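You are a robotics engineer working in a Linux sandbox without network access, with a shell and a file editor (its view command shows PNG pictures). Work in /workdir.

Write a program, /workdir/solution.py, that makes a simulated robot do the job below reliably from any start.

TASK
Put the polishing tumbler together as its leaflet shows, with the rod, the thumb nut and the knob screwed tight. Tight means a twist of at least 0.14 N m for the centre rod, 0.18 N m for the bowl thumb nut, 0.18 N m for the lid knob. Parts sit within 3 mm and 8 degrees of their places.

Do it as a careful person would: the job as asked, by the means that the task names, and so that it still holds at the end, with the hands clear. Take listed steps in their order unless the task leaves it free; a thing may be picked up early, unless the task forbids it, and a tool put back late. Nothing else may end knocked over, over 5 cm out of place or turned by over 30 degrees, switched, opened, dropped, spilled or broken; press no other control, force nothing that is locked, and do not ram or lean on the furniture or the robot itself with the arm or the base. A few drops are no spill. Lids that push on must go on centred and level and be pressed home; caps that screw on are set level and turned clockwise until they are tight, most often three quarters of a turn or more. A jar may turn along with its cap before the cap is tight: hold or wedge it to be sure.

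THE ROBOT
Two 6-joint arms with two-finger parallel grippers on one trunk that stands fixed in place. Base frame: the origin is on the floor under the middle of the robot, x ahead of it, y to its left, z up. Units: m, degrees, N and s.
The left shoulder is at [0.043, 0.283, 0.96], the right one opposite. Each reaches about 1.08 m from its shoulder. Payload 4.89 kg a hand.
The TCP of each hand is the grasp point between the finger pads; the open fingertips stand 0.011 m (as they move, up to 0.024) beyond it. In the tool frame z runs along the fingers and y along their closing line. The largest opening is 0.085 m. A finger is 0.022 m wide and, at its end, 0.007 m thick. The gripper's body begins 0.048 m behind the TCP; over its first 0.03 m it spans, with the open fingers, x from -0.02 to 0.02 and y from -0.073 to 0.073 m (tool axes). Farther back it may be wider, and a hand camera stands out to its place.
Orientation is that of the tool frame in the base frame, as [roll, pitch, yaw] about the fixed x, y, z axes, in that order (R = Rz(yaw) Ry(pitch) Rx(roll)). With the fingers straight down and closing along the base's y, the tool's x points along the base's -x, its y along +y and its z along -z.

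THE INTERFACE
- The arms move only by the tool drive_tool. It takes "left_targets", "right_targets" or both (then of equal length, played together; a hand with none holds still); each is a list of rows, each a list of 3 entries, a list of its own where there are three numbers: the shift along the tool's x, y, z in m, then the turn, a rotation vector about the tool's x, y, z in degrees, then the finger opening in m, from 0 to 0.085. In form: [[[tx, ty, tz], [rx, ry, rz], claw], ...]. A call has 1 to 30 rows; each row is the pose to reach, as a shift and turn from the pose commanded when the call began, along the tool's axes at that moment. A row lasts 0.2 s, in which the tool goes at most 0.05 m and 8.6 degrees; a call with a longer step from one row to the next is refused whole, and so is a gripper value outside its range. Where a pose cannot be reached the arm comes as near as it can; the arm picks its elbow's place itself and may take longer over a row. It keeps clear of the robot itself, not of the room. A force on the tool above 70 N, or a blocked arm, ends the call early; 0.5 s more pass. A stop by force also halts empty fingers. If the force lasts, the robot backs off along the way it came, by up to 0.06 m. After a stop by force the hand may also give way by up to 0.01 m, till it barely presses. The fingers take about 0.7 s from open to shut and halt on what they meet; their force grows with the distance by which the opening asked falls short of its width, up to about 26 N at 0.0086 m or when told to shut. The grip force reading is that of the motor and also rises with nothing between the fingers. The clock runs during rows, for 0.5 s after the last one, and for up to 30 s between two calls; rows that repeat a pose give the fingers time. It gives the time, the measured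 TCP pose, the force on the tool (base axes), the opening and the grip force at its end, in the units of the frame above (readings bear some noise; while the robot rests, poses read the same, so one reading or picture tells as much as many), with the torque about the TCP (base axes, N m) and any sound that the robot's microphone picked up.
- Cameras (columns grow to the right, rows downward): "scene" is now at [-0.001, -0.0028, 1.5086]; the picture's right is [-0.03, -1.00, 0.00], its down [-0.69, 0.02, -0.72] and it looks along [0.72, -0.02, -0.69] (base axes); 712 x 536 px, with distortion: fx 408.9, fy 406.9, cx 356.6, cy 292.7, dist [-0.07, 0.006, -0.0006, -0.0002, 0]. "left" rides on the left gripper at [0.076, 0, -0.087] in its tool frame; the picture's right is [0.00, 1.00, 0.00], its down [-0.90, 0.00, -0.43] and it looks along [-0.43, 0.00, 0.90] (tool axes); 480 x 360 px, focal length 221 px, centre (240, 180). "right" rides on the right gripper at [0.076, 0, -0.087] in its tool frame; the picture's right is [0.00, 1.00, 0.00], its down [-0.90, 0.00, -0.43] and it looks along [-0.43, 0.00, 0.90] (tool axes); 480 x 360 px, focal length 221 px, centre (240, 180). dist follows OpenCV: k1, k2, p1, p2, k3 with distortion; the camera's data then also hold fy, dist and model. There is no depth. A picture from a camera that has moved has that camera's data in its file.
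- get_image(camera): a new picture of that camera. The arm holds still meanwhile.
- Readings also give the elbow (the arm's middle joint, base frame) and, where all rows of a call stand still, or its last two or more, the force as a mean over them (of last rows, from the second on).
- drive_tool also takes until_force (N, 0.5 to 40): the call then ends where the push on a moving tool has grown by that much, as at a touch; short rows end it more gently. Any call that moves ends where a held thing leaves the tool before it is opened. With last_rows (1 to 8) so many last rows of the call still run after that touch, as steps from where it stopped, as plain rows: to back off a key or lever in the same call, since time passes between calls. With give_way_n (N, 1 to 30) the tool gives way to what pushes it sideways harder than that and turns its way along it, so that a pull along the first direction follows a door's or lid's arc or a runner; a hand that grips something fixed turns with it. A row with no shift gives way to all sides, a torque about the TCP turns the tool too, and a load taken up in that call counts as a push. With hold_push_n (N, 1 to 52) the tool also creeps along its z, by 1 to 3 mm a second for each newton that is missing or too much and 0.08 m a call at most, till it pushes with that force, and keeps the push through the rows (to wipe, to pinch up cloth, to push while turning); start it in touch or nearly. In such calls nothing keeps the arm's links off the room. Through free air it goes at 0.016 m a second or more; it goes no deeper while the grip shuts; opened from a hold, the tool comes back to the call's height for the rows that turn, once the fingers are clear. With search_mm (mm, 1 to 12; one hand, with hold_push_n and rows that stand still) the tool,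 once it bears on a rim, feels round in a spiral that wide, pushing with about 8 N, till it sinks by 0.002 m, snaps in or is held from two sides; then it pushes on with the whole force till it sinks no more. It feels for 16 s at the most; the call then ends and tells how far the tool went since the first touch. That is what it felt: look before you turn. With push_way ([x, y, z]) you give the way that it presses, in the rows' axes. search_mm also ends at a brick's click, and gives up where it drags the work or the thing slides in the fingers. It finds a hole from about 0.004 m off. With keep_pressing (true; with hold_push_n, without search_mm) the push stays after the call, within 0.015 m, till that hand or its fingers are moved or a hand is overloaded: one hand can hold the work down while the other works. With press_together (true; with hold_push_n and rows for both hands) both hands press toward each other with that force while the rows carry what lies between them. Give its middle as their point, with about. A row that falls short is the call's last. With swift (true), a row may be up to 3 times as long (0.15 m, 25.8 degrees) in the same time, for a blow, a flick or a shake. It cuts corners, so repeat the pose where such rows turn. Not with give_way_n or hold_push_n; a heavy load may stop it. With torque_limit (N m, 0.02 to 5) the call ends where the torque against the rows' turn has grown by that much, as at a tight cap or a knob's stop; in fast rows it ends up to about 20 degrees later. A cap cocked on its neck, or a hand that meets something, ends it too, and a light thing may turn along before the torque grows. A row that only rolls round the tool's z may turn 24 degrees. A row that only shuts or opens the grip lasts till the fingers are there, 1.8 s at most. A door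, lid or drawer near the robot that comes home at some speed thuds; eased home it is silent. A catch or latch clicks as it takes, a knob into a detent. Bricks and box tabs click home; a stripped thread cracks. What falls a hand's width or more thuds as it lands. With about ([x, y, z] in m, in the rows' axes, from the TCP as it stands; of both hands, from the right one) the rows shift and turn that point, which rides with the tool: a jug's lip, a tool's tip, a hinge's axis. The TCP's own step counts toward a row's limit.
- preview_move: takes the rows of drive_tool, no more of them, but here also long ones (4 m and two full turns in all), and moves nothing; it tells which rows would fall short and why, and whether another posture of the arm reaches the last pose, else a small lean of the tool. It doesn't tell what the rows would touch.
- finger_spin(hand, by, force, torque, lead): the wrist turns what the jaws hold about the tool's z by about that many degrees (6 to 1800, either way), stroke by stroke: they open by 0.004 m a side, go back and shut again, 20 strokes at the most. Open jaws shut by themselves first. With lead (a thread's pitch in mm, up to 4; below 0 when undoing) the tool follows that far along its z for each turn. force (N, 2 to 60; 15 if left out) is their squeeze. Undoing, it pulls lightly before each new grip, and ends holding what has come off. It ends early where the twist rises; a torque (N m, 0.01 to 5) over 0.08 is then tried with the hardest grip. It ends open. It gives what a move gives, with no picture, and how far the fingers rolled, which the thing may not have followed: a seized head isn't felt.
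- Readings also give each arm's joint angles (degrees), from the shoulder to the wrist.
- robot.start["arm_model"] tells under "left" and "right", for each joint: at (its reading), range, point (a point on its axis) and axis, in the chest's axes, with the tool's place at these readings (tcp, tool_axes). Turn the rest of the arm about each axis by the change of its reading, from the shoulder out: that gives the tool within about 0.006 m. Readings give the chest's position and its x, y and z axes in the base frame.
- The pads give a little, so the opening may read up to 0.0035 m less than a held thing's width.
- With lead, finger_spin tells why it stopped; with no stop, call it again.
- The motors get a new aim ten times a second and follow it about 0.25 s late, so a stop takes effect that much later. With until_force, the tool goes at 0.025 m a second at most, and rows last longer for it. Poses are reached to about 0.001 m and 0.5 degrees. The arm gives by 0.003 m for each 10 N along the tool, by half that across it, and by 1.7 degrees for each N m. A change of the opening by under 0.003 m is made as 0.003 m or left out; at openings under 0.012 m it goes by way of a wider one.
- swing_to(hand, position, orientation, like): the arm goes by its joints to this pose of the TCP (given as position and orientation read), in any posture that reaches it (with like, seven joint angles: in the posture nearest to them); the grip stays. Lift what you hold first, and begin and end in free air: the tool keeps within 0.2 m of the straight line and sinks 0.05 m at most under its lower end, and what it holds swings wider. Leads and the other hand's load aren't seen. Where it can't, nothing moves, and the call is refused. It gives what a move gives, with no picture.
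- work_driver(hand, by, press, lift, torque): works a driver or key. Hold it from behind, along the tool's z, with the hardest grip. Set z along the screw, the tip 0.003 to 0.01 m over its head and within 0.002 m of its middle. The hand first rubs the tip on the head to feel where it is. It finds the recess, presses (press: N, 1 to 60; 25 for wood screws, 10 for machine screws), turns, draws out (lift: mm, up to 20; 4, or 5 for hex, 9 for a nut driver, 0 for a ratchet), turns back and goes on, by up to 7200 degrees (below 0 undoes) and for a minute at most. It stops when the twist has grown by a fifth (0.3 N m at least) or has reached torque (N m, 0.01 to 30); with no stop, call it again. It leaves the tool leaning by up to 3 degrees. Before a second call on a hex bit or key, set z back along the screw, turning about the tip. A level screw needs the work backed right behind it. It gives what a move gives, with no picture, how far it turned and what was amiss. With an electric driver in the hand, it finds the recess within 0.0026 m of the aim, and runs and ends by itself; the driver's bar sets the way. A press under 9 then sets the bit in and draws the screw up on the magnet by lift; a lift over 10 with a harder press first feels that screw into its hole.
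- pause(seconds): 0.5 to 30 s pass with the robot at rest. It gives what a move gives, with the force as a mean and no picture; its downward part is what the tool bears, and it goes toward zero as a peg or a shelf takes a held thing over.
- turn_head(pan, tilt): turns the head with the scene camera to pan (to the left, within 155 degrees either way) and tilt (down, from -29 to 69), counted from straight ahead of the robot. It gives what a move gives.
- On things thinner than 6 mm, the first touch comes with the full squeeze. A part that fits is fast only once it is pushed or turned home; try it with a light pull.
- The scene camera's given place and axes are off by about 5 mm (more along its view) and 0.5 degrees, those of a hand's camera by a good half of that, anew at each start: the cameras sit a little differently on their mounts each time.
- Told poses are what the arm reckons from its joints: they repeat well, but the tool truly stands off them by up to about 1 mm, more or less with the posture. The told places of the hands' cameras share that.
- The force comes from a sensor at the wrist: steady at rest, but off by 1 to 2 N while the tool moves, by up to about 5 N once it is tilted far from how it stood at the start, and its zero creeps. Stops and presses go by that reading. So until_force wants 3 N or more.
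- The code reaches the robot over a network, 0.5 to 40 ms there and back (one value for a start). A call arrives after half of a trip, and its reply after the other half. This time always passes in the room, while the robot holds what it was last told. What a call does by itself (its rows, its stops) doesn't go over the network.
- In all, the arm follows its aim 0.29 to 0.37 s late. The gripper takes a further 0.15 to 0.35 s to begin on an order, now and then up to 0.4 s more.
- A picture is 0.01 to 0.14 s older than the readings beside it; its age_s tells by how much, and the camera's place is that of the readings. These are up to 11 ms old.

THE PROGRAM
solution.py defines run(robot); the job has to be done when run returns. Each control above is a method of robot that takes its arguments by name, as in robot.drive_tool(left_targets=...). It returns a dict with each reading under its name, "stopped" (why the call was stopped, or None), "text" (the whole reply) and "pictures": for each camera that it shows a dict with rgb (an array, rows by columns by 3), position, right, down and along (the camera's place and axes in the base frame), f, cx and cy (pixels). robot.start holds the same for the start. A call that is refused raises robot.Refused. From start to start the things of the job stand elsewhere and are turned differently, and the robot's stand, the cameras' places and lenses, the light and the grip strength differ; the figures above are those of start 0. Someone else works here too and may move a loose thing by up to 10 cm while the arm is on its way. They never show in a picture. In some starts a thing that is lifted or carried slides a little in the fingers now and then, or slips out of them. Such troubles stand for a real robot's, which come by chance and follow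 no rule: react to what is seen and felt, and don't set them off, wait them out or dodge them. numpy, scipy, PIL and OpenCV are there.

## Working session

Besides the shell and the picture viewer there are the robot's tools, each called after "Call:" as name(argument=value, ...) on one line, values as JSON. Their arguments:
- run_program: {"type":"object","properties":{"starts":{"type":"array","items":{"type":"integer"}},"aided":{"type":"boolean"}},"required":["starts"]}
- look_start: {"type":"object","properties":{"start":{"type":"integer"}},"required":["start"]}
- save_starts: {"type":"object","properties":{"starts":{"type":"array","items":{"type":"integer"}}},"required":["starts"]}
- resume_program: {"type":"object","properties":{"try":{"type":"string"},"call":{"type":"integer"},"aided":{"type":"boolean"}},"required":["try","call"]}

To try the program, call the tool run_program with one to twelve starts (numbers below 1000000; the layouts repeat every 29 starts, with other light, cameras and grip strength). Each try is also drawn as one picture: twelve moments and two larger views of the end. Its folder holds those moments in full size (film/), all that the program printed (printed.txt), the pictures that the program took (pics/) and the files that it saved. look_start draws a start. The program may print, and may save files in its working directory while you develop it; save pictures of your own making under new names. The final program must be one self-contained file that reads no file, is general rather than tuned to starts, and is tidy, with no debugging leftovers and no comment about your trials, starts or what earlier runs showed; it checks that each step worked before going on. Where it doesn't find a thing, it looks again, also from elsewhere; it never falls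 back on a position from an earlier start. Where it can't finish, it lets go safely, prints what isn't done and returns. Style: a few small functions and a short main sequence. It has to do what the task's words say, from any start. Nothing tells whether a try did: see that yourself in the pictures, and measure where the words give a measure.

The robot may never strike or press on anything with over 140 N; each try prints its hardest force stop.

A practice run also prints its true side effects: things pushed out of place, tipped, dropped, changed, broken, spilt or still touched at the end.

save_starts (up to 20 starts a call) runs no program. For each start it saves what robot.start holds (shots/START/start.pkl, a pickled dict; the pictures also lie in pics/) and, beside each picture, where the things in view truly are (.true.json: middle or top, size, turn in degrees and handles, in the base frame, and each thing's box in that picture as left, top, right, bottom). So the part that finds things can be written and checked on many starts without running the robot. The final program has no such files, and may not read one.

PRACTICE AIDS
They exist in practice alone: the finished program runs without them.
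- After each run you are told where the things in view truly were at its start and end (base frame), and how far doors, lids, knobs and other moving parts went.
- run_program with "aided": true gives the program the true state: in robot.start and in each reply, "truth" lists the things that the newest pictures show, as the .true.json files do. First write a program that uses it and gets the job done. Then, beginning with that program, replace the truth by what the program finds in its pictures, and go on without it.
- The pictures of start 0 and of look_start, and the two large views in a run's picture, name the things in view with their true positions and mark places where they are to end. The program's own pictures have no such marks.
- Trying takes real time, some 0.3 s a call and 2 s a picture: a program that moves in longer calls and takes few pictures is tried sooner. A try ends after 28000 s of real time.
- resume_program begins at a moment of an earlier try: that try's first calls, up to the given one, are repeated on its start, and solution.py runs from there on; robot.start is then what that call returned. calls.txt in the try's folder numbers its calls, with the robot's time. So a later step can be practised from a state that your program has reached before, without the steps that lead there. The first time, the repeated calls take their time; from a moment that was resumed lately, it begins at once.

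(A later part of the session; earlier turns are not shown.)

```bash
cd /workdir; sed -n 420,850p dev/main.py
```

```text
    gap = min((part.bottom - bias - TABLE_TOP - floor for floor in (0, BOARD)), key=abs)
    return replace(part, foot=part.foot - (bias + gap * (gap < 3 * MM)) * UP)


def post_turn(part, views):
    """The turn of the base's four posts, or of the four dots over the plate's pins."""
    marks = rings([(5, 55)] if part.kind is PLATE else [(5, 50), (5, 55), (5, 60), (3.3, 62)])
    turns = np.arange(0, 90, 0.25)
    points = np.array([replace(part, turn=turn).place(np.vstack(POSTS[:, None] + marks)) for turn in turns])
    contrast = 0
    for view in views:
        slope = np.hypot(*np.gradient(view.rgb.mean(axis=2))) * view.clear
        contrast += np.sqrt(sample(slope, view.project(points))).sum(axis=1)
    return turns[gaussian_filter1d(contrast, 2, mode='wrap').argmax()]


class Table:
    """The table top; a wall runs along its right edge."""

    def __init__(self, picture):
        hues, light = chroma(picture['rgb'], 1.4)
        green = norm(hues - table_tint(picture['rgb']), axis=2) < 0.08
        green = np.float32(green & (abs(light - np.median(light[green])) < 0.55))
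        yaws = round(heading(picture['along'])) + np.arange(-50, 51)
        self.locate(lambda grid: sample(green, project(picture, grid)), yaws)

    def locate(self, green, yaws):
        """Lay the table's rectangle over what a function of a grid shows as green."""
        room = np.dstack([*np.mgrid[0.2:1.8:0.01, -1:1:0.01], np.full((160, 200), TABLE_TOP)])
        inside = np.pad(np.ones((round(TABLE_DEPTH / 0.01), round(TABLE_WIDTH / 0.01)), np.float32), 4)
        pattern = 1.03 * inside - cv2.blur(inside, (7, 7))
        scores = np.array([cv2.filter2D(green(room @ rz(yaw).T), -1, pattern, borderType=cv2.BORDER_CONSTANT)
                           for yaw in yaws])
        index, row, column = np.unravel_index(scores.argmax(), scores.shape)
        self.yaw = yaws[index]
        self.axes = rz(self.yaw)
        self.front = self.axes @ (room[row, column] - (TABLE_DEPTH / 2, 0, 0))
        deep, across = np.mgrid[0:TABLE_DEPTH:CELL, -TABLE_WIDTH / 2:TABLE_WIDTH / 2:CELL]
        self.grid = self.at(np.dstack([deep, across, 0 * deep]))

    def at(self, offsets):
        return self.front + offsets @ self.axes.T

    def near(self, point, radius):
        return norm((self.grid - point)[..., :2], axis=2) < radius

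    def from_front(self, point):
        return (point - self.front) @ self.axes[:, 0]

    def from_wall(self, point):
        return (point - self.front) @ self.axes[:, 1] + TABLE_WIDTH / 2


# ---------------------------------------------------------------- moving

class Arm:
    def __init__(self, robot, side, table):
        self.robot, self.side, self.table = robot, side, table
        self.inward = 1 if side == 'right' else -1
        self.shoulder = np.add(robot.start['chest position'], robot.start['arm_model'][side]['point'][0])
        self.opening, self.tint, self.mount = WIDE_OPEN, None, np.zeros(6)
        self.read(robot.start)

    def read(self, reply):
        self.tcp = np.array(reply[f'{self.side}_position'])
        self.axes = Rotation.from_euler('xyz', reply[f'{self.side}_orientation'], degrees=True).as_matrix()
        self.width = reply[f'{self.side}_width']
        return reply.get('stopped')

    def posture(self, tcp, axes):
        """For a tool pose: the way from shoulder to wrist, the arm's heading and the hand's roll."""
        hand = tcp - 0.242 * axes[:, 2] - self.shoulder
        yaw = heading(hand) - self.inward * np.degrees(np.arcsin(0.134 / max(norm(hand[:2]), 0.134)))
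        across = rz(yaw)[:, 1]
        link = unit(np.cross(axes[:, 2], across))
        return hand - 0.1 * link - self.inward * 0.134 * across, yaw, heading(link @ axes * (-1, 1, 1))

    def within(self, tcp, axes):
        """The nearest TCP at this height that is in reach and keeps the wrist off the wall."""
        for _ in range(8):
            wrist = self.posture(tcp, axes)[0]
            shift = unit(wrist * (1, 1, 0)) * (np.clip(norm(wrist), 0.22, 0.812) - norm(wrist))
            shift += self.table.axes[:, 1] * max(0.06 - self.table.from_wall(self.shoulder + wrist), 0)
            if not shift.any():
                break
            tcp = tcp + shift
        return tcp

    def short(self, point):
        """The way from a point into the reach of the upright hand."""
        return self.within(point, down(heading(point - self.shoulder))) - point

    def reaches(self, tcp, axes):
        wrist, _, roll = self.posture(tcp, axes)
        return 0.22 < norm(wrist) < 0.812 and abs(roll) < 160 and self.table.from_wall(self.shoulder + wrist) > 0.06

    def room(self, tcp, axes, opening, points):
        """Distance in mm from the points to the hand and the three joints of the wrist."""
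        wrist, yaw, _ = self.posture(tcp, axes)
        first = self.shoulder + wrist
        joints = [first, first + self.inward * 0.134 * rz(yaw)[:, 1], tcp - 0.242 * axes[:, 2]]
        return min(clearance(tcp, axes, opening, points), cdist(joints, points).min(initial=1) / MM - 65)

    def drive(self, poses, **limits):
        """Run through poses, one to a row, and tell what stopped the arm, if anything."""
        for first in range(0, len(poses), 30):
            rows = [[((tcp - self.tcp) @ self.axes).tolist(),
                     Rotation.from_matrix(self.axes.T @ axes).as_rotvec(degrees=True).tolist(), self.opening]
                    for tcp, axes in poses[first:first + 30]]
            try:
                stopped = self.read(self.robot.drive_tool(**{f'{self.side}_targets': rows}, **limits))
            except self.robot.Refused as refusal:
                raise Trouble(refusal) from refusal
            if stopped:
                return stopped
        return None

    def move(self, tcp, axes):
        """Go straight through free air, slower downward, rolling the hand the way that its last joint allows."""
        def coordinates(place, frame):
            _, yaw, roll = self.posture(place, frame)
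            slant = lean(-frame[:, 2])
            return np.r_[place, slant[:2], yaw - roll + heading(-rz(roll - yaw) @ rot(-slant) @ frame[:, 0])]

        start, end = coordinates(self.tcp, self.axes), coordinates(tcp, axes)
        way = end - start
        count = int(max(norm(way[:3]) / 0.035, -way[2] / 0.015, (norm(way[3:5]) + abs(way[5])) / 8)) + 1
        poses, last = [], self.tcp
        for row in [*np.linspace(start, end, count + 1)[1:], end]:
            frame = rot([*row[3:5], 0]) @ down(row[5])
            place = self.within(row[:3], frame)
            poses += [(point, frame) for point in line(last, place, 0.045)]
            last = place
        stopped = self.drive(poses)
        if stopped:
            raise Trouble(stopped)

    def creep(self, tcp, force=4, step=2 * MM):
        """Go slowly toward a place; tell whether something stops the hand twice at one point of the way."""
        last = np.inf
        while self.drive([(point, self.axes) for point in line(self.tcp, tcp, step)], until_force=force):
            if norm(self.tcp - last) < 1.5 * MM:
                return True
            last = self.tcp
        return False

    def fingers(self, opening):
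        self.opening = opening
        self.drive([(self.tcp, self.axes)])

    def view(self):
        picture = self.robot.get_image(camera=self.side)['pictures'][self.side]
        if self.tint is None:
            self.tint = table_tint(picture['rgb'])
        return View(picture, self)

    def rest_pose(self):
        yaw = -self.inward * max(0, -self.inward * self.table.yaw)
        return self.shoulder + rz(yaw) @ (0.38, 0.1 * self.inward, 0.14), down(yaw)


# ---------------------------------------------------------------- the bench

class Bench:
    """The arms, and all that is known of the things on the table."""

    def __init__(self, robot):
        self.table = Table(robot.start['pictures']['scene'])
        self.arms = [Arm(robot, side, self.table) for side in ('left', 'right')]
        self.base = None                 # as last measured
        self.gauged_by = None            # the arm whose camera measured it
        self.turner = None               # the arm that turns the screws
        self.done = 0                    # steps of the leaflet
        self.surveys = 0                 # looks over the whole table
        self.loose = []                  # parts still to be fitted
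        self.scenery = np.zeros((0, 3))  # points on the leaflet and other things that are no parts
        self.boards = np.zeros((0, 3))   # points on the two boards
        self.spots = []                  # bare, flat places, each with its radius
        self.failed = []                 # grasps that came to nothing
        self.reserved = None             # a grasp for which room is being made
        self.vain = []                   # places at which the next part was missed, or seen only faintly

    def seat(self, step):
        kind = LEAFLET[step]
        post = POSTS[step] if kind is SPRING else 0
        return Part(kind, self.base.place(post + kind.seat * MM * UP), UP, self.base.turn)

    def tumbler(self):
        return [self.base, *map(self.seat, range(self.done))] if self.base else []

    def crown(self):
        """The topmost large part of the tumbler, by which the cameras know it."""
        return [part for part in self.tumbler() if part.kind in (BASE, PLATE, BOWL, LID)][-1]

    def tick_off(self):
        self.done, self.vain, self.failed = self.done + 1, [], []
        self.loose = [part for part in self.loose if part.kind in LEAFLET[self.done:] and not part.felt]
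        if PLATE in LEAFLET[self.done - 1:self.done + 1]:
            self.gauged_by = None

    def nearest_arm(self, *parts):
        return min(self.arms, key=lambda arm: sum(norm(part.foot - arm.shoulder) for part in parts))

    def points(self, *without):
        parts = [part.points() for part in self.tumbler() + self.loose if part not in without]
        return np.vstack([np.zeros((0, 3)), *parts])

    def obstacles(self, *without):
        return np.r_[self.points(*without), self.scenery]

    def top(self, start, end, without=None):
        """Height of the tallest part near a line."""
        points = self.points(without)
        near = (cdist(points[:, :2], np.linspace(start, end, 20)[:, :2]) < 0.11).any(axis=1)
        return points[near, 2].max(initial=TABLE_TOP + 0.03)


def travel(bench, arm, tcp, axes, load=None):
    """Bring a hand, over all that is in the way, to a pose; the other arm makes room first."""
    for other in bench.arms:
        if other is not arm:
            park(bench, other)
    hop(bench, arm, tcp, axes, load)


def hop(bench, arm, tcp, axes, load=None):
    height = bench.top(arm.tcp, tcp, load) + 0.045 + (load.kind.grip * MM + 0.01 if load else 0)
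    if arm.tcp[2] < height - 0.003:
        arm.move(np.r_[arm.tcp[:2], height], arm.axes)
    if tcp[2] < height - 0.003:
        arm.move(np.r_[tcp[:2], height], axes)
    arm.move(tcp, axes)


def park(bench, arm):
    tcp, axes = arm.rest_pose()
    if norm(arm.within(tcp, axes) - arm.tcp) > 0.02:
        hop(bench, arm, tcp, axes)


def survey_views(bench):
    """Pictures of the whole table, each time from other places, each from the hand that is nearer."""
    views, shift = [], 0.04 * np.sin(np.multiply((2.4, 1.7, 0), bench.surveys))
    bench.surveys += 1
    for deep, across, pitch in ((0.13, 0.3, 0), (0.3, 0.3, 15), (0.3, 0.08, 15), (0.13, 0.08, 0),
                                (0.13, -0.13, 0), (0.13, -0.31, 0), (0.33, -0.31, 15), (0.33, -0.13, 15)):
        tcp, axes = bench.table.at(shift + (deep, across, 0.25)), down(bench.table.yaw, pitch)
        arm = min(bench.arms, key=lambda arm: norm(tcp - arm.shoulder))
        travel(bench, arm, arm.within(tcp, axes), axes)
        views.append(wide_view(arm))
    return views


def wide_view(arm):
    if arm.opening != WIDE_OPEN:
        arm.fingers(WIDE_OPEN)
    return arm.view()


def roomy(grid, bare):
    room = distance_transform_edt(np.pad(bare, 1))[1:-1:6, 1:-1:6] * CELL
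    return list(zip(grid[::6, ::6][room > 0.025], room[room > 0.025]))


def map_table(bench, views):
    """Note the bare places and the scenery, and return the cells on which a part may lie."""
    grid = bench.table.grid
    green, wood = top_view(views, 'green', grid), top_view(views, 'wood', grid + BOARD * UP)
    other = (np.maximum(green, wood) < -0.1) | (top_view(views, 'steel', grid + 5 * MM * UP) > 0.1)
    other = cv2.morphologyEx(np.uint8(other), cv2.MORPH_CLOSE, np.ones((5, 5)))
    other = cv2.morphologyEx(np.uint8(binary_fill_holes(other)), cv2.MORPH_OPEN, np.ones((21, 21)))
    other = np.maximum.accumulate(other, axis=0) > 0
    heights = np.minimum(other.cumsum(axis=0) * CELL * 1.6, 0.26)   # as steep and as tall as the leaflet
    bench.scenery = (grid + heights[..., None] * UP)[::4, ::4][other[::4, ::4]]
    covered = distance_transform_edt(abs(green) + abs(wood) > 0.4) < 4
    nearest = tuple(distance_transform_edt(np.maximum(green, wood) < 0.4, return_indices=True)[1])
    green, wood = (np.where(covered, ground[nearest], ground) for ground in (green, wood))
    bench.boards = grid[::4, ::4][wood[::4, ::4] > 0.3]
    plain = bench.table.from_wall(grid) < bench.table.from_wall(bench.base.foot)     # the other board has pegs
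    bench.spots = roomy(grid, cv2.blur(green, (3, 3)) > 0.2) + roomy(grid + BOARD * UP, plain & (wood > 0))
    in_reach = np.any([norm(grid - arm.shoulder, axis=2) < 1.15 for arm in bench.arms], axis=0)
    return in_reach & (distance_transform_edt(np.pad(~other[2:-2, 2:-2], 2)) > 3)


def seek(bench, kind, views, allowed, height):
    """The likeliest of several poses of a part that may have fallen; places tried in vain count for less."""
    poses = []
    while len(poses) < 6 and all(pose.score < 0.5 for pose in poses):
        part = find(kind, views, bench.table.grid, allowed, height)
        allowed = allowed & ~bench.table.near(part.middle, 0.02 + kind.height * MM / 3)
        if part.score < 0.45:
            part = any_way_up(part, views)
        tried = sum(norm(part.middle - place) < 0.03 for place in bench.vain)
        poses.append(replace(part, score=merit(part, views) * 0.85 ** tried))
    return max(poses, key=lambda pose: pose.score)


def survey(bench):
    """Look over the table and note where the tumbler and all loose parts are."""
    def search(kind, allowed, height=None):
        if kind is due:
            part = seek(bench, kind, views, allowed, height)
        else:
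            part = find(kind, views, bench.table.grid, allowed, height)
        if part.score > 0.2:
            found.append(settle(part))
            for view in views:
                view.hide(part)

    views, found, due = survey_views(bench), [], LEAFLET[bench.done]
    bench.table.locate(lambda grid: top_view(views, 'green', grid), bench.table.yaw + np.arange(-3, 3.1, 0.5))
    crown = bench.crown() if bench.base else Part(BASE, TABLE_TOP * UP, UP)
    search(crown.kind, bench.table.near(crown.foot, 0.12) | (bench.done == 0), crown.middle[2] - TABLE_TOP)
    if not found:
        raise Trouble('the tumbler is not to be seen')
    bench.base = Part(BASE, np.r_[found.pop().foot[:2], TABLE_TOP], UP, crown.turn)
    bench.gauged_by = None
    for view, part in product(views, bench.tumbler()):
        view.hide(part)
    wanted = sorted(LEAFLET[bench.done:], key=(LARGE + SMALL).index)
    for kind in [kind for kind in wanted if kind in LARGE]:
        search(kind, True)
    allowed = map_table(bench, views)
    for kind in [kind for kind in wanted if kind in SMALL]:
        search(kind, allowed)
    if due.colour not in ('steel', crown.kind.colour) and all(part.score < 0.5 for part in found if part.kind is due):
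        views = [View(view.picture, view.arm) for view in views]     # it may lie on the tumbler
        search(due, bench.table.near(bench.base.foot, 0.07), crown.at(crown.kind.level + 15)[2] - TABLE_TOP)
    bench.loose = found


def close_views(bench, arm, part):
    """Three pictures from around a part."""
    offset = np.array([part.kind.shape[0][-1][0] * MM / 2 + 0.005, 0, 0.1])
    obstacles, views = bench.obstacles(), []
    for roll in (-100, 100, 0):
        poses = []
        for pitch in (0, 10, 20, 30, 45):
            axes = down(heading(part.middle - arm.shoulder), pitch) @ rz(roll + 30 * np.sin(2 * bench.surveys - 2))
            tcp = part.middle - axes @ offset
            tcp[2] = max(tcp[2], bench.top(tcp, tcp) + 0.045)
            near = arm.within(tcp, axes)
            poses.append((pitch + norm(near - tcp) / MM - 5 * arm.room(near, axes, WIDE_OPEN, obstacles), near, axes))
        travel(bench, arm, *min(poses, key=lambda pose: pose[0])[1:])
        views.append(wide_view(arm))
    return views


def gauge(bench, arm):
    """Measure where the tumbler stands; the first such look also calibrates the hand's camera."""
    crown = bench.crown()
    views = close_views(bench, arm, crown)
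    seen = fit(crown, views, 2, calibrate=not arm.mount.any())
    if seen.score < 0.5:
        raise Trouble('the tumbler is not where it was')
    bench.base.foot = np.r_[seen.foot[:2], TABLE_TOP]
    if crown.kind is BASE and (bench.done == 0 or norm(seen.foot - crown.foot) > 3 * MM):
        bench.base.turn += (post_turn(seen, views) - crown.turn + 45) % 90 - 45
    bench.gauged_by = arm


def lies_true(bench, arm, plate):
    """Look whether the motor plate lies centred, with its pins over the springs."""
    views = close_views(bench, arm, plate)
    seen = fit(plate, views, 2)
    shift, twist = seen.foot - plate.foot, (post_turn(seen, views) - plate.turn + 45) % 90 - 45
    plate.foot, plate.turn = seen.foot, plate.turn + twist
    return norm(shift) < 4 * MM and abs(twist) < 6


def inspect(bench, arm, part):
    """Measure the pose of a loose part from near by."""
    views = close_views(bench, arm, part)
    on_top = norm((part.middle - bench.base.foot)[:2]) < 0.07
    for view, other in product(views, bench.tumbler() + bench.loose):
        if other is not part and (other.kind is part.kind if on_top else norm((other.foot - part.foot)[:2]) > 0.01):
            view.hide(other)
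    offsets = np.dstack([*np.mgrid[-60:61, -60:61] * CELL, np.zeros((121, 121))])
    grid = np.r_[part.middle[:2], TABLE_TOP] + offsets
    seen = find(part.kind, views, grid, norm(offsets, axis=2) < 0.03, part.middle[2] - TABLE_TOP)
    seen = settle(any_way_up(seen, views))
    if seen.score < 0.5:
        bench.vain.append(part.middle)
    if seen.score < {ROD: 0.3, SPRING: 0.35}.get(part.kind, 0.5):
        raise Trouble(f'the {part.kind.name} is not where it was')
    part.foot, part.axis, part.score = seen.foot, seen.axis, seen.score
    wood = cv2.blur(top_view(views, 'wood', grid + BOARD * UP), (3, 3))
    elsewhere = abs(bench.boards - grid[60, 60]).max(axis=1) > 60 * CELL
    bench.boards = np.r_[bench.boards[elsewhere], grid[::3, ::3][wood[::3, ::3] > 0.3]]
    if part.kind is PLATE:
        part.turn = post_turn(part, views)


# ---------------------------------------------------------------- planning

@dataclass(eq=False)
class Grasp:
    arm: Arm
    part: Part           # as it was when it was taken
    tcp: np.ndarray
    axes: np.ndarray
    width: float         # of the part between the fingers
    opening: float       # of the fingers on their way there
    bite: float          # how far they overlap the part
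    cost: float

    def bringing(self, goal):
        """The tool pose that brings the part to a goal."""
        turn = goal.axes @ self.part.axes.T
        return goal.foot + turn @ (self.tcp - self.part.foot), turn @ self.axes

    def holds(self):
        return max(self.width - 6 * MM, 2 * MM) < self.arm.width < self.width + 3.5 * MM

    def room(self, points):
        return self.arm.room(self.tcp, self.axes, self.opening, points)

    def effort(self, goal, obstacles, rise=0.03):
        """Cost of holding the part at a goal and of raising it from there; infinite where that won't do."""
        tcp, axes = self.bringing(goal)
        slant = tilt(-axes[:, 2])
        if slant > 56 or not (self.arm.reaches(tcp, axes) and self.arm.reaches(tcp + rise * UP, axes)):
            return np.inf
        room, roll = self.arm.room(tcp, axes, self.opening, obstacles), abs(self.arm.posture(tcp, axes)[2])
        return slant ** 1.5 / 5 + 100 * abs(axes[2, 1]) + (roll / 60) ** 3 + 100 / room if room > 1 else np.inf


def approaches(part):
    """Tool axes that close across a part's axis and come from above."""
    spins = np.arange(0, 360, 15 if part.upright else 5) + heading(part.axis)
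    pitches = range(-180, 180, 9) if part.toppled else range(-30, 31, 10)
```

```bash
cd /workdir; sed -n 850,1260p dev/main.py
```

```text
    pitches = range(-180, 180, 9) if part.toppled else range(-30, 31, 10)
    frames = rot(lean(part.axis)) @ rot(np.outer(spins, UP))[:, None] @ down(0) @ rot(np.outer(pitches, (0, 1, 0)))
    return frames[(frames[..., 2, 2] < -0.55) & (abs(frames[..., 2, 1]) < 0.6)]


def grips(part):
    """Ways to grip a part: the tool's axes, the height and width of the part there, and the shift along x and y."""
    kind, toppled = part.kind, part.toppled
    height = kind.level if toppled else min(kind.grip + 7, kind.face)
    upward = UP if kind is ROD or part.axis[2] < 0.5 else part.axis
    for axes, aside in product(approaches(part), {kind.aside, -kind.aside}):
        yield axes, height, kind.width, (0, aside)
        if kind in (CUSHION, WASHER) or (kind.torque and toppled):      # with the fingers' lower corners
            yield axes, height, kind.width, (8 if upward @ axes[:, 0] > -0.1 else -8, aside)
        if kind is ROD and toppled:                                     # by the shaft
            yield from ((axes, place, 6, (0, 0)) for place in (45, 60, 75))
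    if toppled and kind is not ROD and abs(part.axis[2]) < 0.3:         # by the ends
        for side, pitch, shift in product((-90, 90), range(-40, 41, 10), (-6, 0, 6)):
            yield down(heading(part.axis) + side, pitch), kind.height / 2, kind.height, (shift, 0)


def grasps(arm, part, boards):
    """Each way in which fingers can close on a part without touching the ground."""
    kind, floor, body = part.kind, part.bottom, part.place(rings(part.kind.shape[0]))
    if part.upright and floor > TABLE_TOP + BOARD + 4 * MM:     # on a stand
        floor -= 4 * MM
    boards = boards[norm(boards - part.middle, axis=1) < 0.15]
    for axes, height, width, shift in grips(part):
        aim, along, opening = part.at(height) + axes[:, :2] @ shift * MM, part.axis @ axes, (width + 12) * MM
        tips = aim + np.outer((-1, 1), axes[:, 1]) * (opening / 2 + 5 * MM)
        ground = max(floor, TABLE_TOP + BOARD * (cdist(tips[:, :2], boards[:, :2]) < 0.015).any())
        beyond = min(((tips[:, 2].min() - ground) / MM - 0.8 - 11 * abs(axes[2, 0])) / -axes[2, 2], 7)
        if along[2] < -0.5 and not (part.toppled and kind.colour == 'steel'):
            depth = height - kind.grip + 3 * part.toppled
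            beyond = min(beyond, (depth + shift[0] * along[0] - 11 * abs(along[0])) / -along[2])
        bite = beyond + min(abs(kind.face - height), 8) * norm(along[1:])
        tcp = aim + axes[:, 2] * (beyond * MM - fingertips(width * MM))
        fouls = (kind is BOWL or (kind is ROD and width < kind.width)) and clearance(tcp, axes, opening, body) < 2
        if bite > 2.5 and beyond > -1 - 4 * abs(along[1]) and not fouls:
            cost = height + 500 / bite ** 1.5 + 4 * abs(shift[0])
            yield Grasp(arm, replace(part), tcp, axes, width * MM, opening, bite * MM, cost)


def free_grasps(bench, arms, part, obstacles):
    """The grasps of a part that these arms can make, the easiest first."""
    options = [grasp for arm in arms for grasp in grasps(arm, part, bench.boards)]
    for grasp in options:
        grasp.cost += grasp.effort(grasp.part, obstacles) + 20 * (grasp.arm is not bench.gauged_by)
        grasp.cost += 150 * sum(norm(grasp.tcp - failed.tcp) < 0.015 and norm(grasp.axes - failed.axes) < 0.8
                                for failed in bench.failed)
    return sorted((grasp for grasp in options if grasp.cost < np.inf), key=lambda grasp: grasp.cost)


def easiest(options, places, obstacles, rise=0.03):
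    """The grasp and the goal, among these, that take the least effort; None if none of them go together."""
    best, choice = np.inf, None
    for grasp, place in product(options, places):
        shaky = place.kind is ROD and place.upright and grasp.bite < 8 * MM
        if grasp.cost < best and not shaky:
            for spin in range(0, 360, 90 if place.kind is PLATE else 15):
                goal = replace(place, turn=place.turn + spin)
                total = grasp.cost + grasp.effort(goal, obstacles, rise)
                if total < best:
                    best, choice = total, (grasp, goal)
    return choice


def way_to_seat(bench, part, options):
    """A grasp and a goal that bring a part straight to its seat, if it is due and lies well enough."""
    kind, seat = part.kind, bench.seat(bench.done)
    if kind is not seat.kind or (kind not in REVERSIBLE and tilt(part.axis) > (1 if kind.torque else 70)):
        return None
    seat.foot = seat.at(kind.above)
    obstacles = bench.obstacles(part)
    return easiest([grasp for grasp in options if grasp.arm is bench.turner or not kind.torque],
                   [seat, seat.pointing(-UP)] if kind in REVERSIBLE else [seat],
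                   obstacles[norm((obstacles - seat.foot)[:, :2], axis=1) > 0.025],
                   bench.top(seat.foot, seat.foot, part) + 0.01 - seat.foot[2])


def free_places(bench, arm, part, obstacles, swing=None):
    """Some bare places near by on which a part can stand, or lie pointing by this swing away from the arm."""
    kind, table, places = part.kind, bench.table, []
    margin, stretch = (0.006, 0.1) if kind in LARGE else (0.03, MM)
    sole, _ = min(sum(kind.shape, []), key=lambda ring: ring[1])
    spots = [spot for spot, radius in bench.spots if radius > sole * MM and norm(arm.short(spot + 0.15 * UP)) < stretch]
    spots.sort(key=lambda spot: sum(norm(spot - point) for point in (part.foot, bench.base.foot, arm.shoulder))
               - 10 * min(table.from_front(spot), 0.15))
    for spot in spots:
        place = Part(kind, spot, UP, part.turn)
        if swing is not None:
            place = Part(kind, spot + kind.width / 2 * MM * UP, rz(heading(arm.shoulder - spot) + swing)[:, 0])
        points = place.points()[::3]
        room = min(*table.from_front(points), *table.from_wall(points), cdist(points[:, :2], obstacles[:, :2]).min())
        if (room > margin and all(norm(place.foot - other.foot) > 0.04 for other in places)
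                and (not bench.reserved or bench.reserved.room(points) > 10)):
            places.append(place)
        if len(places) == 8:
            break
    return places


def way_aside(bench, part, options):
    """A grasp and a goal that stand a part on a bare place, or else lay it down so that it can be stood up."""
    if not options:
        return None
    obstacles = bench.obstacles(part)
    arm = bench.turner if part.kind.torque else bench.nearest_arm(bench.base, part)
    stands = free_places(bench, arm, part, obstacles)
    way = easiest(options, stands, obstacles)
    if way or part.kind in LARGE:
        return way
    for swing in (0, 30, -30, 60, -60, 90, -90, 135, -135, 180):
        for place in free_places(bench, arm, part, obstacles, swing):
            way = easiest(options, [place], obstacles)
            if way and easiest(free_grasps(bench, [arm], place, obstacles), stands, obstacles):
                return way
    return None


def plan(bench, arms, part):
    """A grasp and a goal for a part, and whether that goal is its seat; None if no hand gets at it."""
    options = free_grasps(bench, arms, part, bench.obstacles(part))
    direct = way_to_seat(bench, part, options)
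    way = direct or way_aside(bench, part, options)
    return way and (*way, bool(direct))


def look_and_plan(bench, part):
    """Plan for a part after measuring it, and the tumbler, from the hand that is to take it."""
    for _ in bench.arms:
        draft = plan(bench, bench.arms, part)
        arm = draft[0].arm if draft else bench.nearest_arm(part)
        if bench.gauged_by is not arm:
            gauge(bench, arm)
        if not part.felt:
            inspect(bench, arm, part)
        choice = plan(bench, [arm], part)
        if choice:
            return choice
    return None


def in_the_way(bench, part):
    """Each loose part without which this one would be much easier to take, and the grasp that it bars."""
    def best(*without):
        return free_grasps(bench, bench.arms, part, bench.obstacles(part, *without))[:1]

    worth_it = min((grasp.cost for grasp in best()), default=np.inf) - 100
    for other in bench.loose:
        if worth_it > 0 and other is not part and cdist(part.points(), other.points()).min() < 0.12:
            yield from ((other, grasp) for grasp in best(other) if grasp.cost < worth_it)


def next_move(bench):
    """The part that is due, or one that is in its way, and the plan for it."""
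    kind = LEAFLET[bench.done]
    due = [part for part in bench.loose if part.kind is kind]
    for wanted in sorted(due, key=lambda part: -part.felt - part.score * (1 + 0.3 * part.upright)):
        for part, barred in [*in_the_way(bench, wanted), (wanted, None)]:
            bench.reserved = barred
            choice = look_and_plan(bench, part)
            if choice:
                return part, *choice
        bench.vain.append(wanted.middle)
    raise Trouble(f'no hand gets at the {kind.name}' if due else f'the {kind.name} is not to be seen')


# ---------------------------------------------------------------- handling

def pick(bench, grasp):
    """Grip a part and note the tool pose at which it sits centred between the fingers."""
    arm, kind, tcp, axes = grasp.arm, grasp.part.kind, grasp.tcp, grasp.axes
    run_up = kind.height - kind.grip + 10 if grasp.part.upright else 60 if kind in (PLATE, BOWL) else 35
    arm.opening = grasp.opening
    bench.failed.append(grasp)
    travel(bench, arm, tcp - axes[:, 2] * run_up * MM, axes)
    if arm.creep(tcp, step=3 * MM):
        if (tcp - arm.tcp) @ axes[:, 2] > 0.6 * grasp.bite:
            raise Trouble(f'the fingers met something on their way to the {kind.name}')
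        arm.move(arm.tcp + MM * UP, axes)
    arm.fingers(0)
    if not grasp.holds():
        raise Trouble(f'the fingers missed the {kind.name}')
    bench.failed.pop()
    grasp.tcp, grasp.axes = arm.tcp + axes[:, 1] * ((tcp - arm.tcp) @ axes[:, 1]), arm.axes


def lower(bench, grasp, part, goal, drop):
    """Carry a part to a goal, the last stretch by touch."""
    arm, (tcp, axes) = grasp.arm, grasp.bringing(goal)
    travel(bench, arm, tcp + drop * UP, axes, part)
    if not grasp.holds():
        raise Trouble(f'the {part.kind.name} slipped out')
    arm.creep(tcp if part.kind is CUSHION else tcp - 6 * MM * UP)


def put_down(bench, grasp, part, goal):
    lower(bench, grasp, part, goal, 0.02)
    let_go(grasp.arm, part.kind)
    part.foot, part.axis, part.turn, part.felt = goal.foot, goal.axis, goal.turn, False
    back_off(grasp.arm, part.kind)


def skirt(bench, grasp, part, goal):
    """Carry a spring round the base to its post: no finger could fetch it out of the base's hole."""
    arm, centre, (tcp, axes) = grasp.arm, bench.base.foot, grasp.bringing(goal)
    post = heading(goal.foot - centre)
    swing = (heading(part.foot - centre) - post + 180) % 360 - 180
    for angle in np.sign(swing) * np.arange(30, abs(swing) - 30, 60)[::-1]:
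        place = arm.within(centre + rz(post + angle) @ (0.1, 0, 0.15) + (tcp - goal.foot) * (1, 1, 0), axes)
        if arm.room(place, axes, grasp.width, bench.scenery) > 20:
            travel(bench, arm, place, axes, part)


def on_post(arm):
    """Tell by a light push sideways whether the spring in hand stands on a post."""
    start = arm.tcp
    held = arm.drive([(point, arm.axes) for point in line(start, start + 5 * MM * arm.axes[:, 1], 0.3 * MM)],
                     until_force=3)
    arm.move(start, arm.axes)
    return bool(held)


def insert(bench, grasp, part, goal):
    """Bring a part down on its post, stud or rod, feeling for the hole; put it aside if it won't go home."""
    arm, kind, home = grasp.arm, part.kind, grasp.bringing(goal)[0][2]
    top = max(fitted.at(fitted.kind.height)[2] for fitted in bench.tumbler())
    if kind is SPRING:
        skirt(bench, grasp, part, goal)
    lower(bench, grasp, part, goal, top - TABLE_TOP + (12 - kind.seat - kind.above) * MM)
    for _ in range(2):
        if arm.tcp[2] > home + 2.5 * MM:
            arm.drive([(arm.tcp, arm.axes)] * 5, hold_push_n=6, search_mm=5, push_way=(-UP @ arm.axes).tolist())
            arm.creep(np.r_[arm.tcp[:2], home - 6 * MM])
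    if abs(arm.tcp[2] - home) > 4.5 * MM or (kind is SPRING and not on_post(arm)):
        bench.failed.append(grasp)
        _, place = way_aside(bench, part, [grasp] * (kind in (SPRING, ROD))) or (grasp, grasp.part)
        put_down(bench, grasp, part, place)
        raise Trouble(f'the {kind.name} did not go home')


def let_go(arm, kind):
    arm.fingers(min(arm.width + (8 if kind is CUSHION else 12) * MM, WIDE_OPEN))


def back_off(arm, kind):
    arm.move(arm.tcp - arm.axes[:, 2] * (kind.face - kind.grip + 12) * MM, arm.axes)


def screw(arm, seat):
    """Turn a threaded part down till it stops the wrist twice, with as much torque to spare as the grip allows."""
    kind, last = seat.kind, None
    axes = rot(-lean(-arm.axes[:, 2])) @ arm.axes
    for index, spare in enumerate((1.4, 1.4, 1.4, 1.3, 1.25, 1.2, 1.15, 1.1, 1.05, 1.05)):
        proud = max(kind.above - 2.6 * PITCH * index, 0.5)
        arm.move(seat.at(proud + kind.grip + fingertips(kind.width * MM) / MM), axes)
        reply = arm.robot.finger_spin(hand=arm.side, by=1080, force=30, torque=kind.torque * spare, lead=PITCH)
        stopped = arm.read(reply)
        if stopped and stopped == last:
            return 'torque asked' in stopped
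        last = stopped
    return False


def feel(arm, seat):
    """Touch a fitted part from above and return by how many mm it stands too high."""
    kind = seat.kind
    face, gap = seat.at(kind.face), (kind.width / 2 + 2 * kind.aside) * MM
    yaw = heading(face - arm.shoulder)
    frames = [rot(-lean(-arm.axes[:, 2])) @ arm.axes] + [down(yaw, pitch) for pitch in range(5, 50, 5)]
    axes = next((frame for frame in frames if arm.reaches(face - 0.06 * frame[:, 2], frame)), arm.axes)
    touch = tcp_for(face, axes, gap, face[2] - 3 * MM * abs(axes[2, 0]))
    arm.opening = gap
    arm.move(np.r_[touch[:2], max(arm.tcp[2], touch[2] + 0.014)], axes)
    arm.creep(touch - 8 * MM * UP, step=1.5 * MM)
    return (arm.tcp[2] - touch[2]) / MM


def slide(bench, arm, way):
    """Slide the tumbler over the table, by the base's wall or the motor plate's hub."""
    crown = bench.crown()
    handles = free_grasps(bench, [arm], crown, np.vstack([bench.scenery, *(part.points() for part in bench.loose)]))
    if not handles:
        raise Trouble('no hand gets at the tumbler')
    pick(bench, min(handles, key=lambda grasp: grasp.cost + norm(grasp.tcp - arm.shoulder) / MM))
    arm.creep(arm.tcp + way + 3 * MM * unit(way), force=30, step=3 * MM)
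    arm.move(arm.tcp - 2 * MM * unit(way), arm.axes)
    let_go(arm, crown.kind)
    back_off(arm, crown.kind)
    bench.base.foot = bench.base.foot + way


def draw_near(bench):
    """Choose the arm that turns the screws, and bring the tumbler into its reach while it is still low."""
    base = bench.base
    arm = bench.turner = bench.nearest_arm(base, *(part for part in bench.loose if part.kind.torque))
    gauge(bench, arm)
    way = arm.short(base.at(250))
    if norm(way) > 3 * MM and bench.done <= LEAFLET.index(ROD):
        slide(bench, arm, way)
        gauge(bench, arm)


def secure(bench, arm, part):
    """Screw the part on the next seat tight if it has a thread; tell whether it then feels right."""
    kind, seat = part.kind, bench.seat(bench.done)
    tight = kind.torque and screw(arm, seat)
    back_off(arm, kind)
    excess = feel(arm, seat)
    part.foot, part.axis, part.turn, part.felt = seat.at(excess), UP, seat.turn, True
    if excess < -min(0.65 * kind.height, 5):
        raise Trouble(f'the {kind.name} is not on its seat')
    if kind.torque and not (tight and excess < 2.5):
        raise GiveUp(f'the {kind.name} does not screw down tight')
    return excess < 2.5 and (kind is not PLATE or lies_true(bench, arm, part))


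def fell_home(bench):
    """Feel whether a lost part has fallen on its seat, if it would hardly show there or offer no grip."""
    arm, seat = bench.turner, bench.seat(bench.done)
    if bench.surveys == 1 or seat.kind not in (SPRING, CUSHION, ROD, NUT):
        return False
    axes = down(heading(seat.foot - arm.shoulder))
    travel(bench, arm, arm.within(np.r_[seat.foot[:2], seat.at(seat.kind.height + 50)[2]], axes), axes)
    if not -2.5 < feel(arm, seat) < seat.kind.above + 2.5:
        return False
    arm.fingers(max(arm.opening, (seat.kind.width + 12) * MM))
    return secure(bench, arm, seat)


def handle(bench):
    """Move one part; tell whether that finished the step."""
    part, grasp, goal, final = next_move(bench)
    pick(bench, grasp)
    if not final:
        put_down(bench, grasp, part, goal)
        return False
    insert(bench, grasp, part, goal)
    let_go(grasp.arm, part.kind)
    if secure(bench, grasp.arm, part):
        return True
    bench.failed.append(grasp)
    return False


def free_hands(bench):
    """Set down what a hand still holds, let go, and lift the hands clear."""
    for arm in bench.arms:
        if arm.opening == 0:
            if arm.width > 3 * MM:
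                arm.creep(np.r_[arm.tcp[:2], TABLE_TOP])
            arm.fingers(min(arm.width + 12 * MM, WIDE_OPEN))
        park(bench, arm)


def do_step(bench):
    """Fit the next part of the leaflet, looking anew after each trouble."""
    lost = bench.base is None
    for _ in range(ATTEMPTS):
        try:
            if lost:
                free_hands(bench)
                survey(bench)
                draw_near(bench)
            if (lost and fell_home(bench)) or handle(bench):
                return
            lost = False
        except Trouble as trouble:
            print(f'{LEAFLET[bench.done].name}: {trouble}')
            lost = True
    raise GiveUp(f'the {LEAFLET[bench.done].name} could not be fitted')


def run(robot):
    bench = Bench(robot)
    try:
        while bench.done < len(LEAFLET):
            do_step(bench)
            bench.tick_off()
    except Exception as reason:
        print(f'Stopped: {reason}. Not done:', ', '.join(kind.name for kind in LEAFLET[bench.done:]))
    try:
        free_hands(bench)
    except Trouble as reason:
        print(f'The hands are not clear: {reason}')
```

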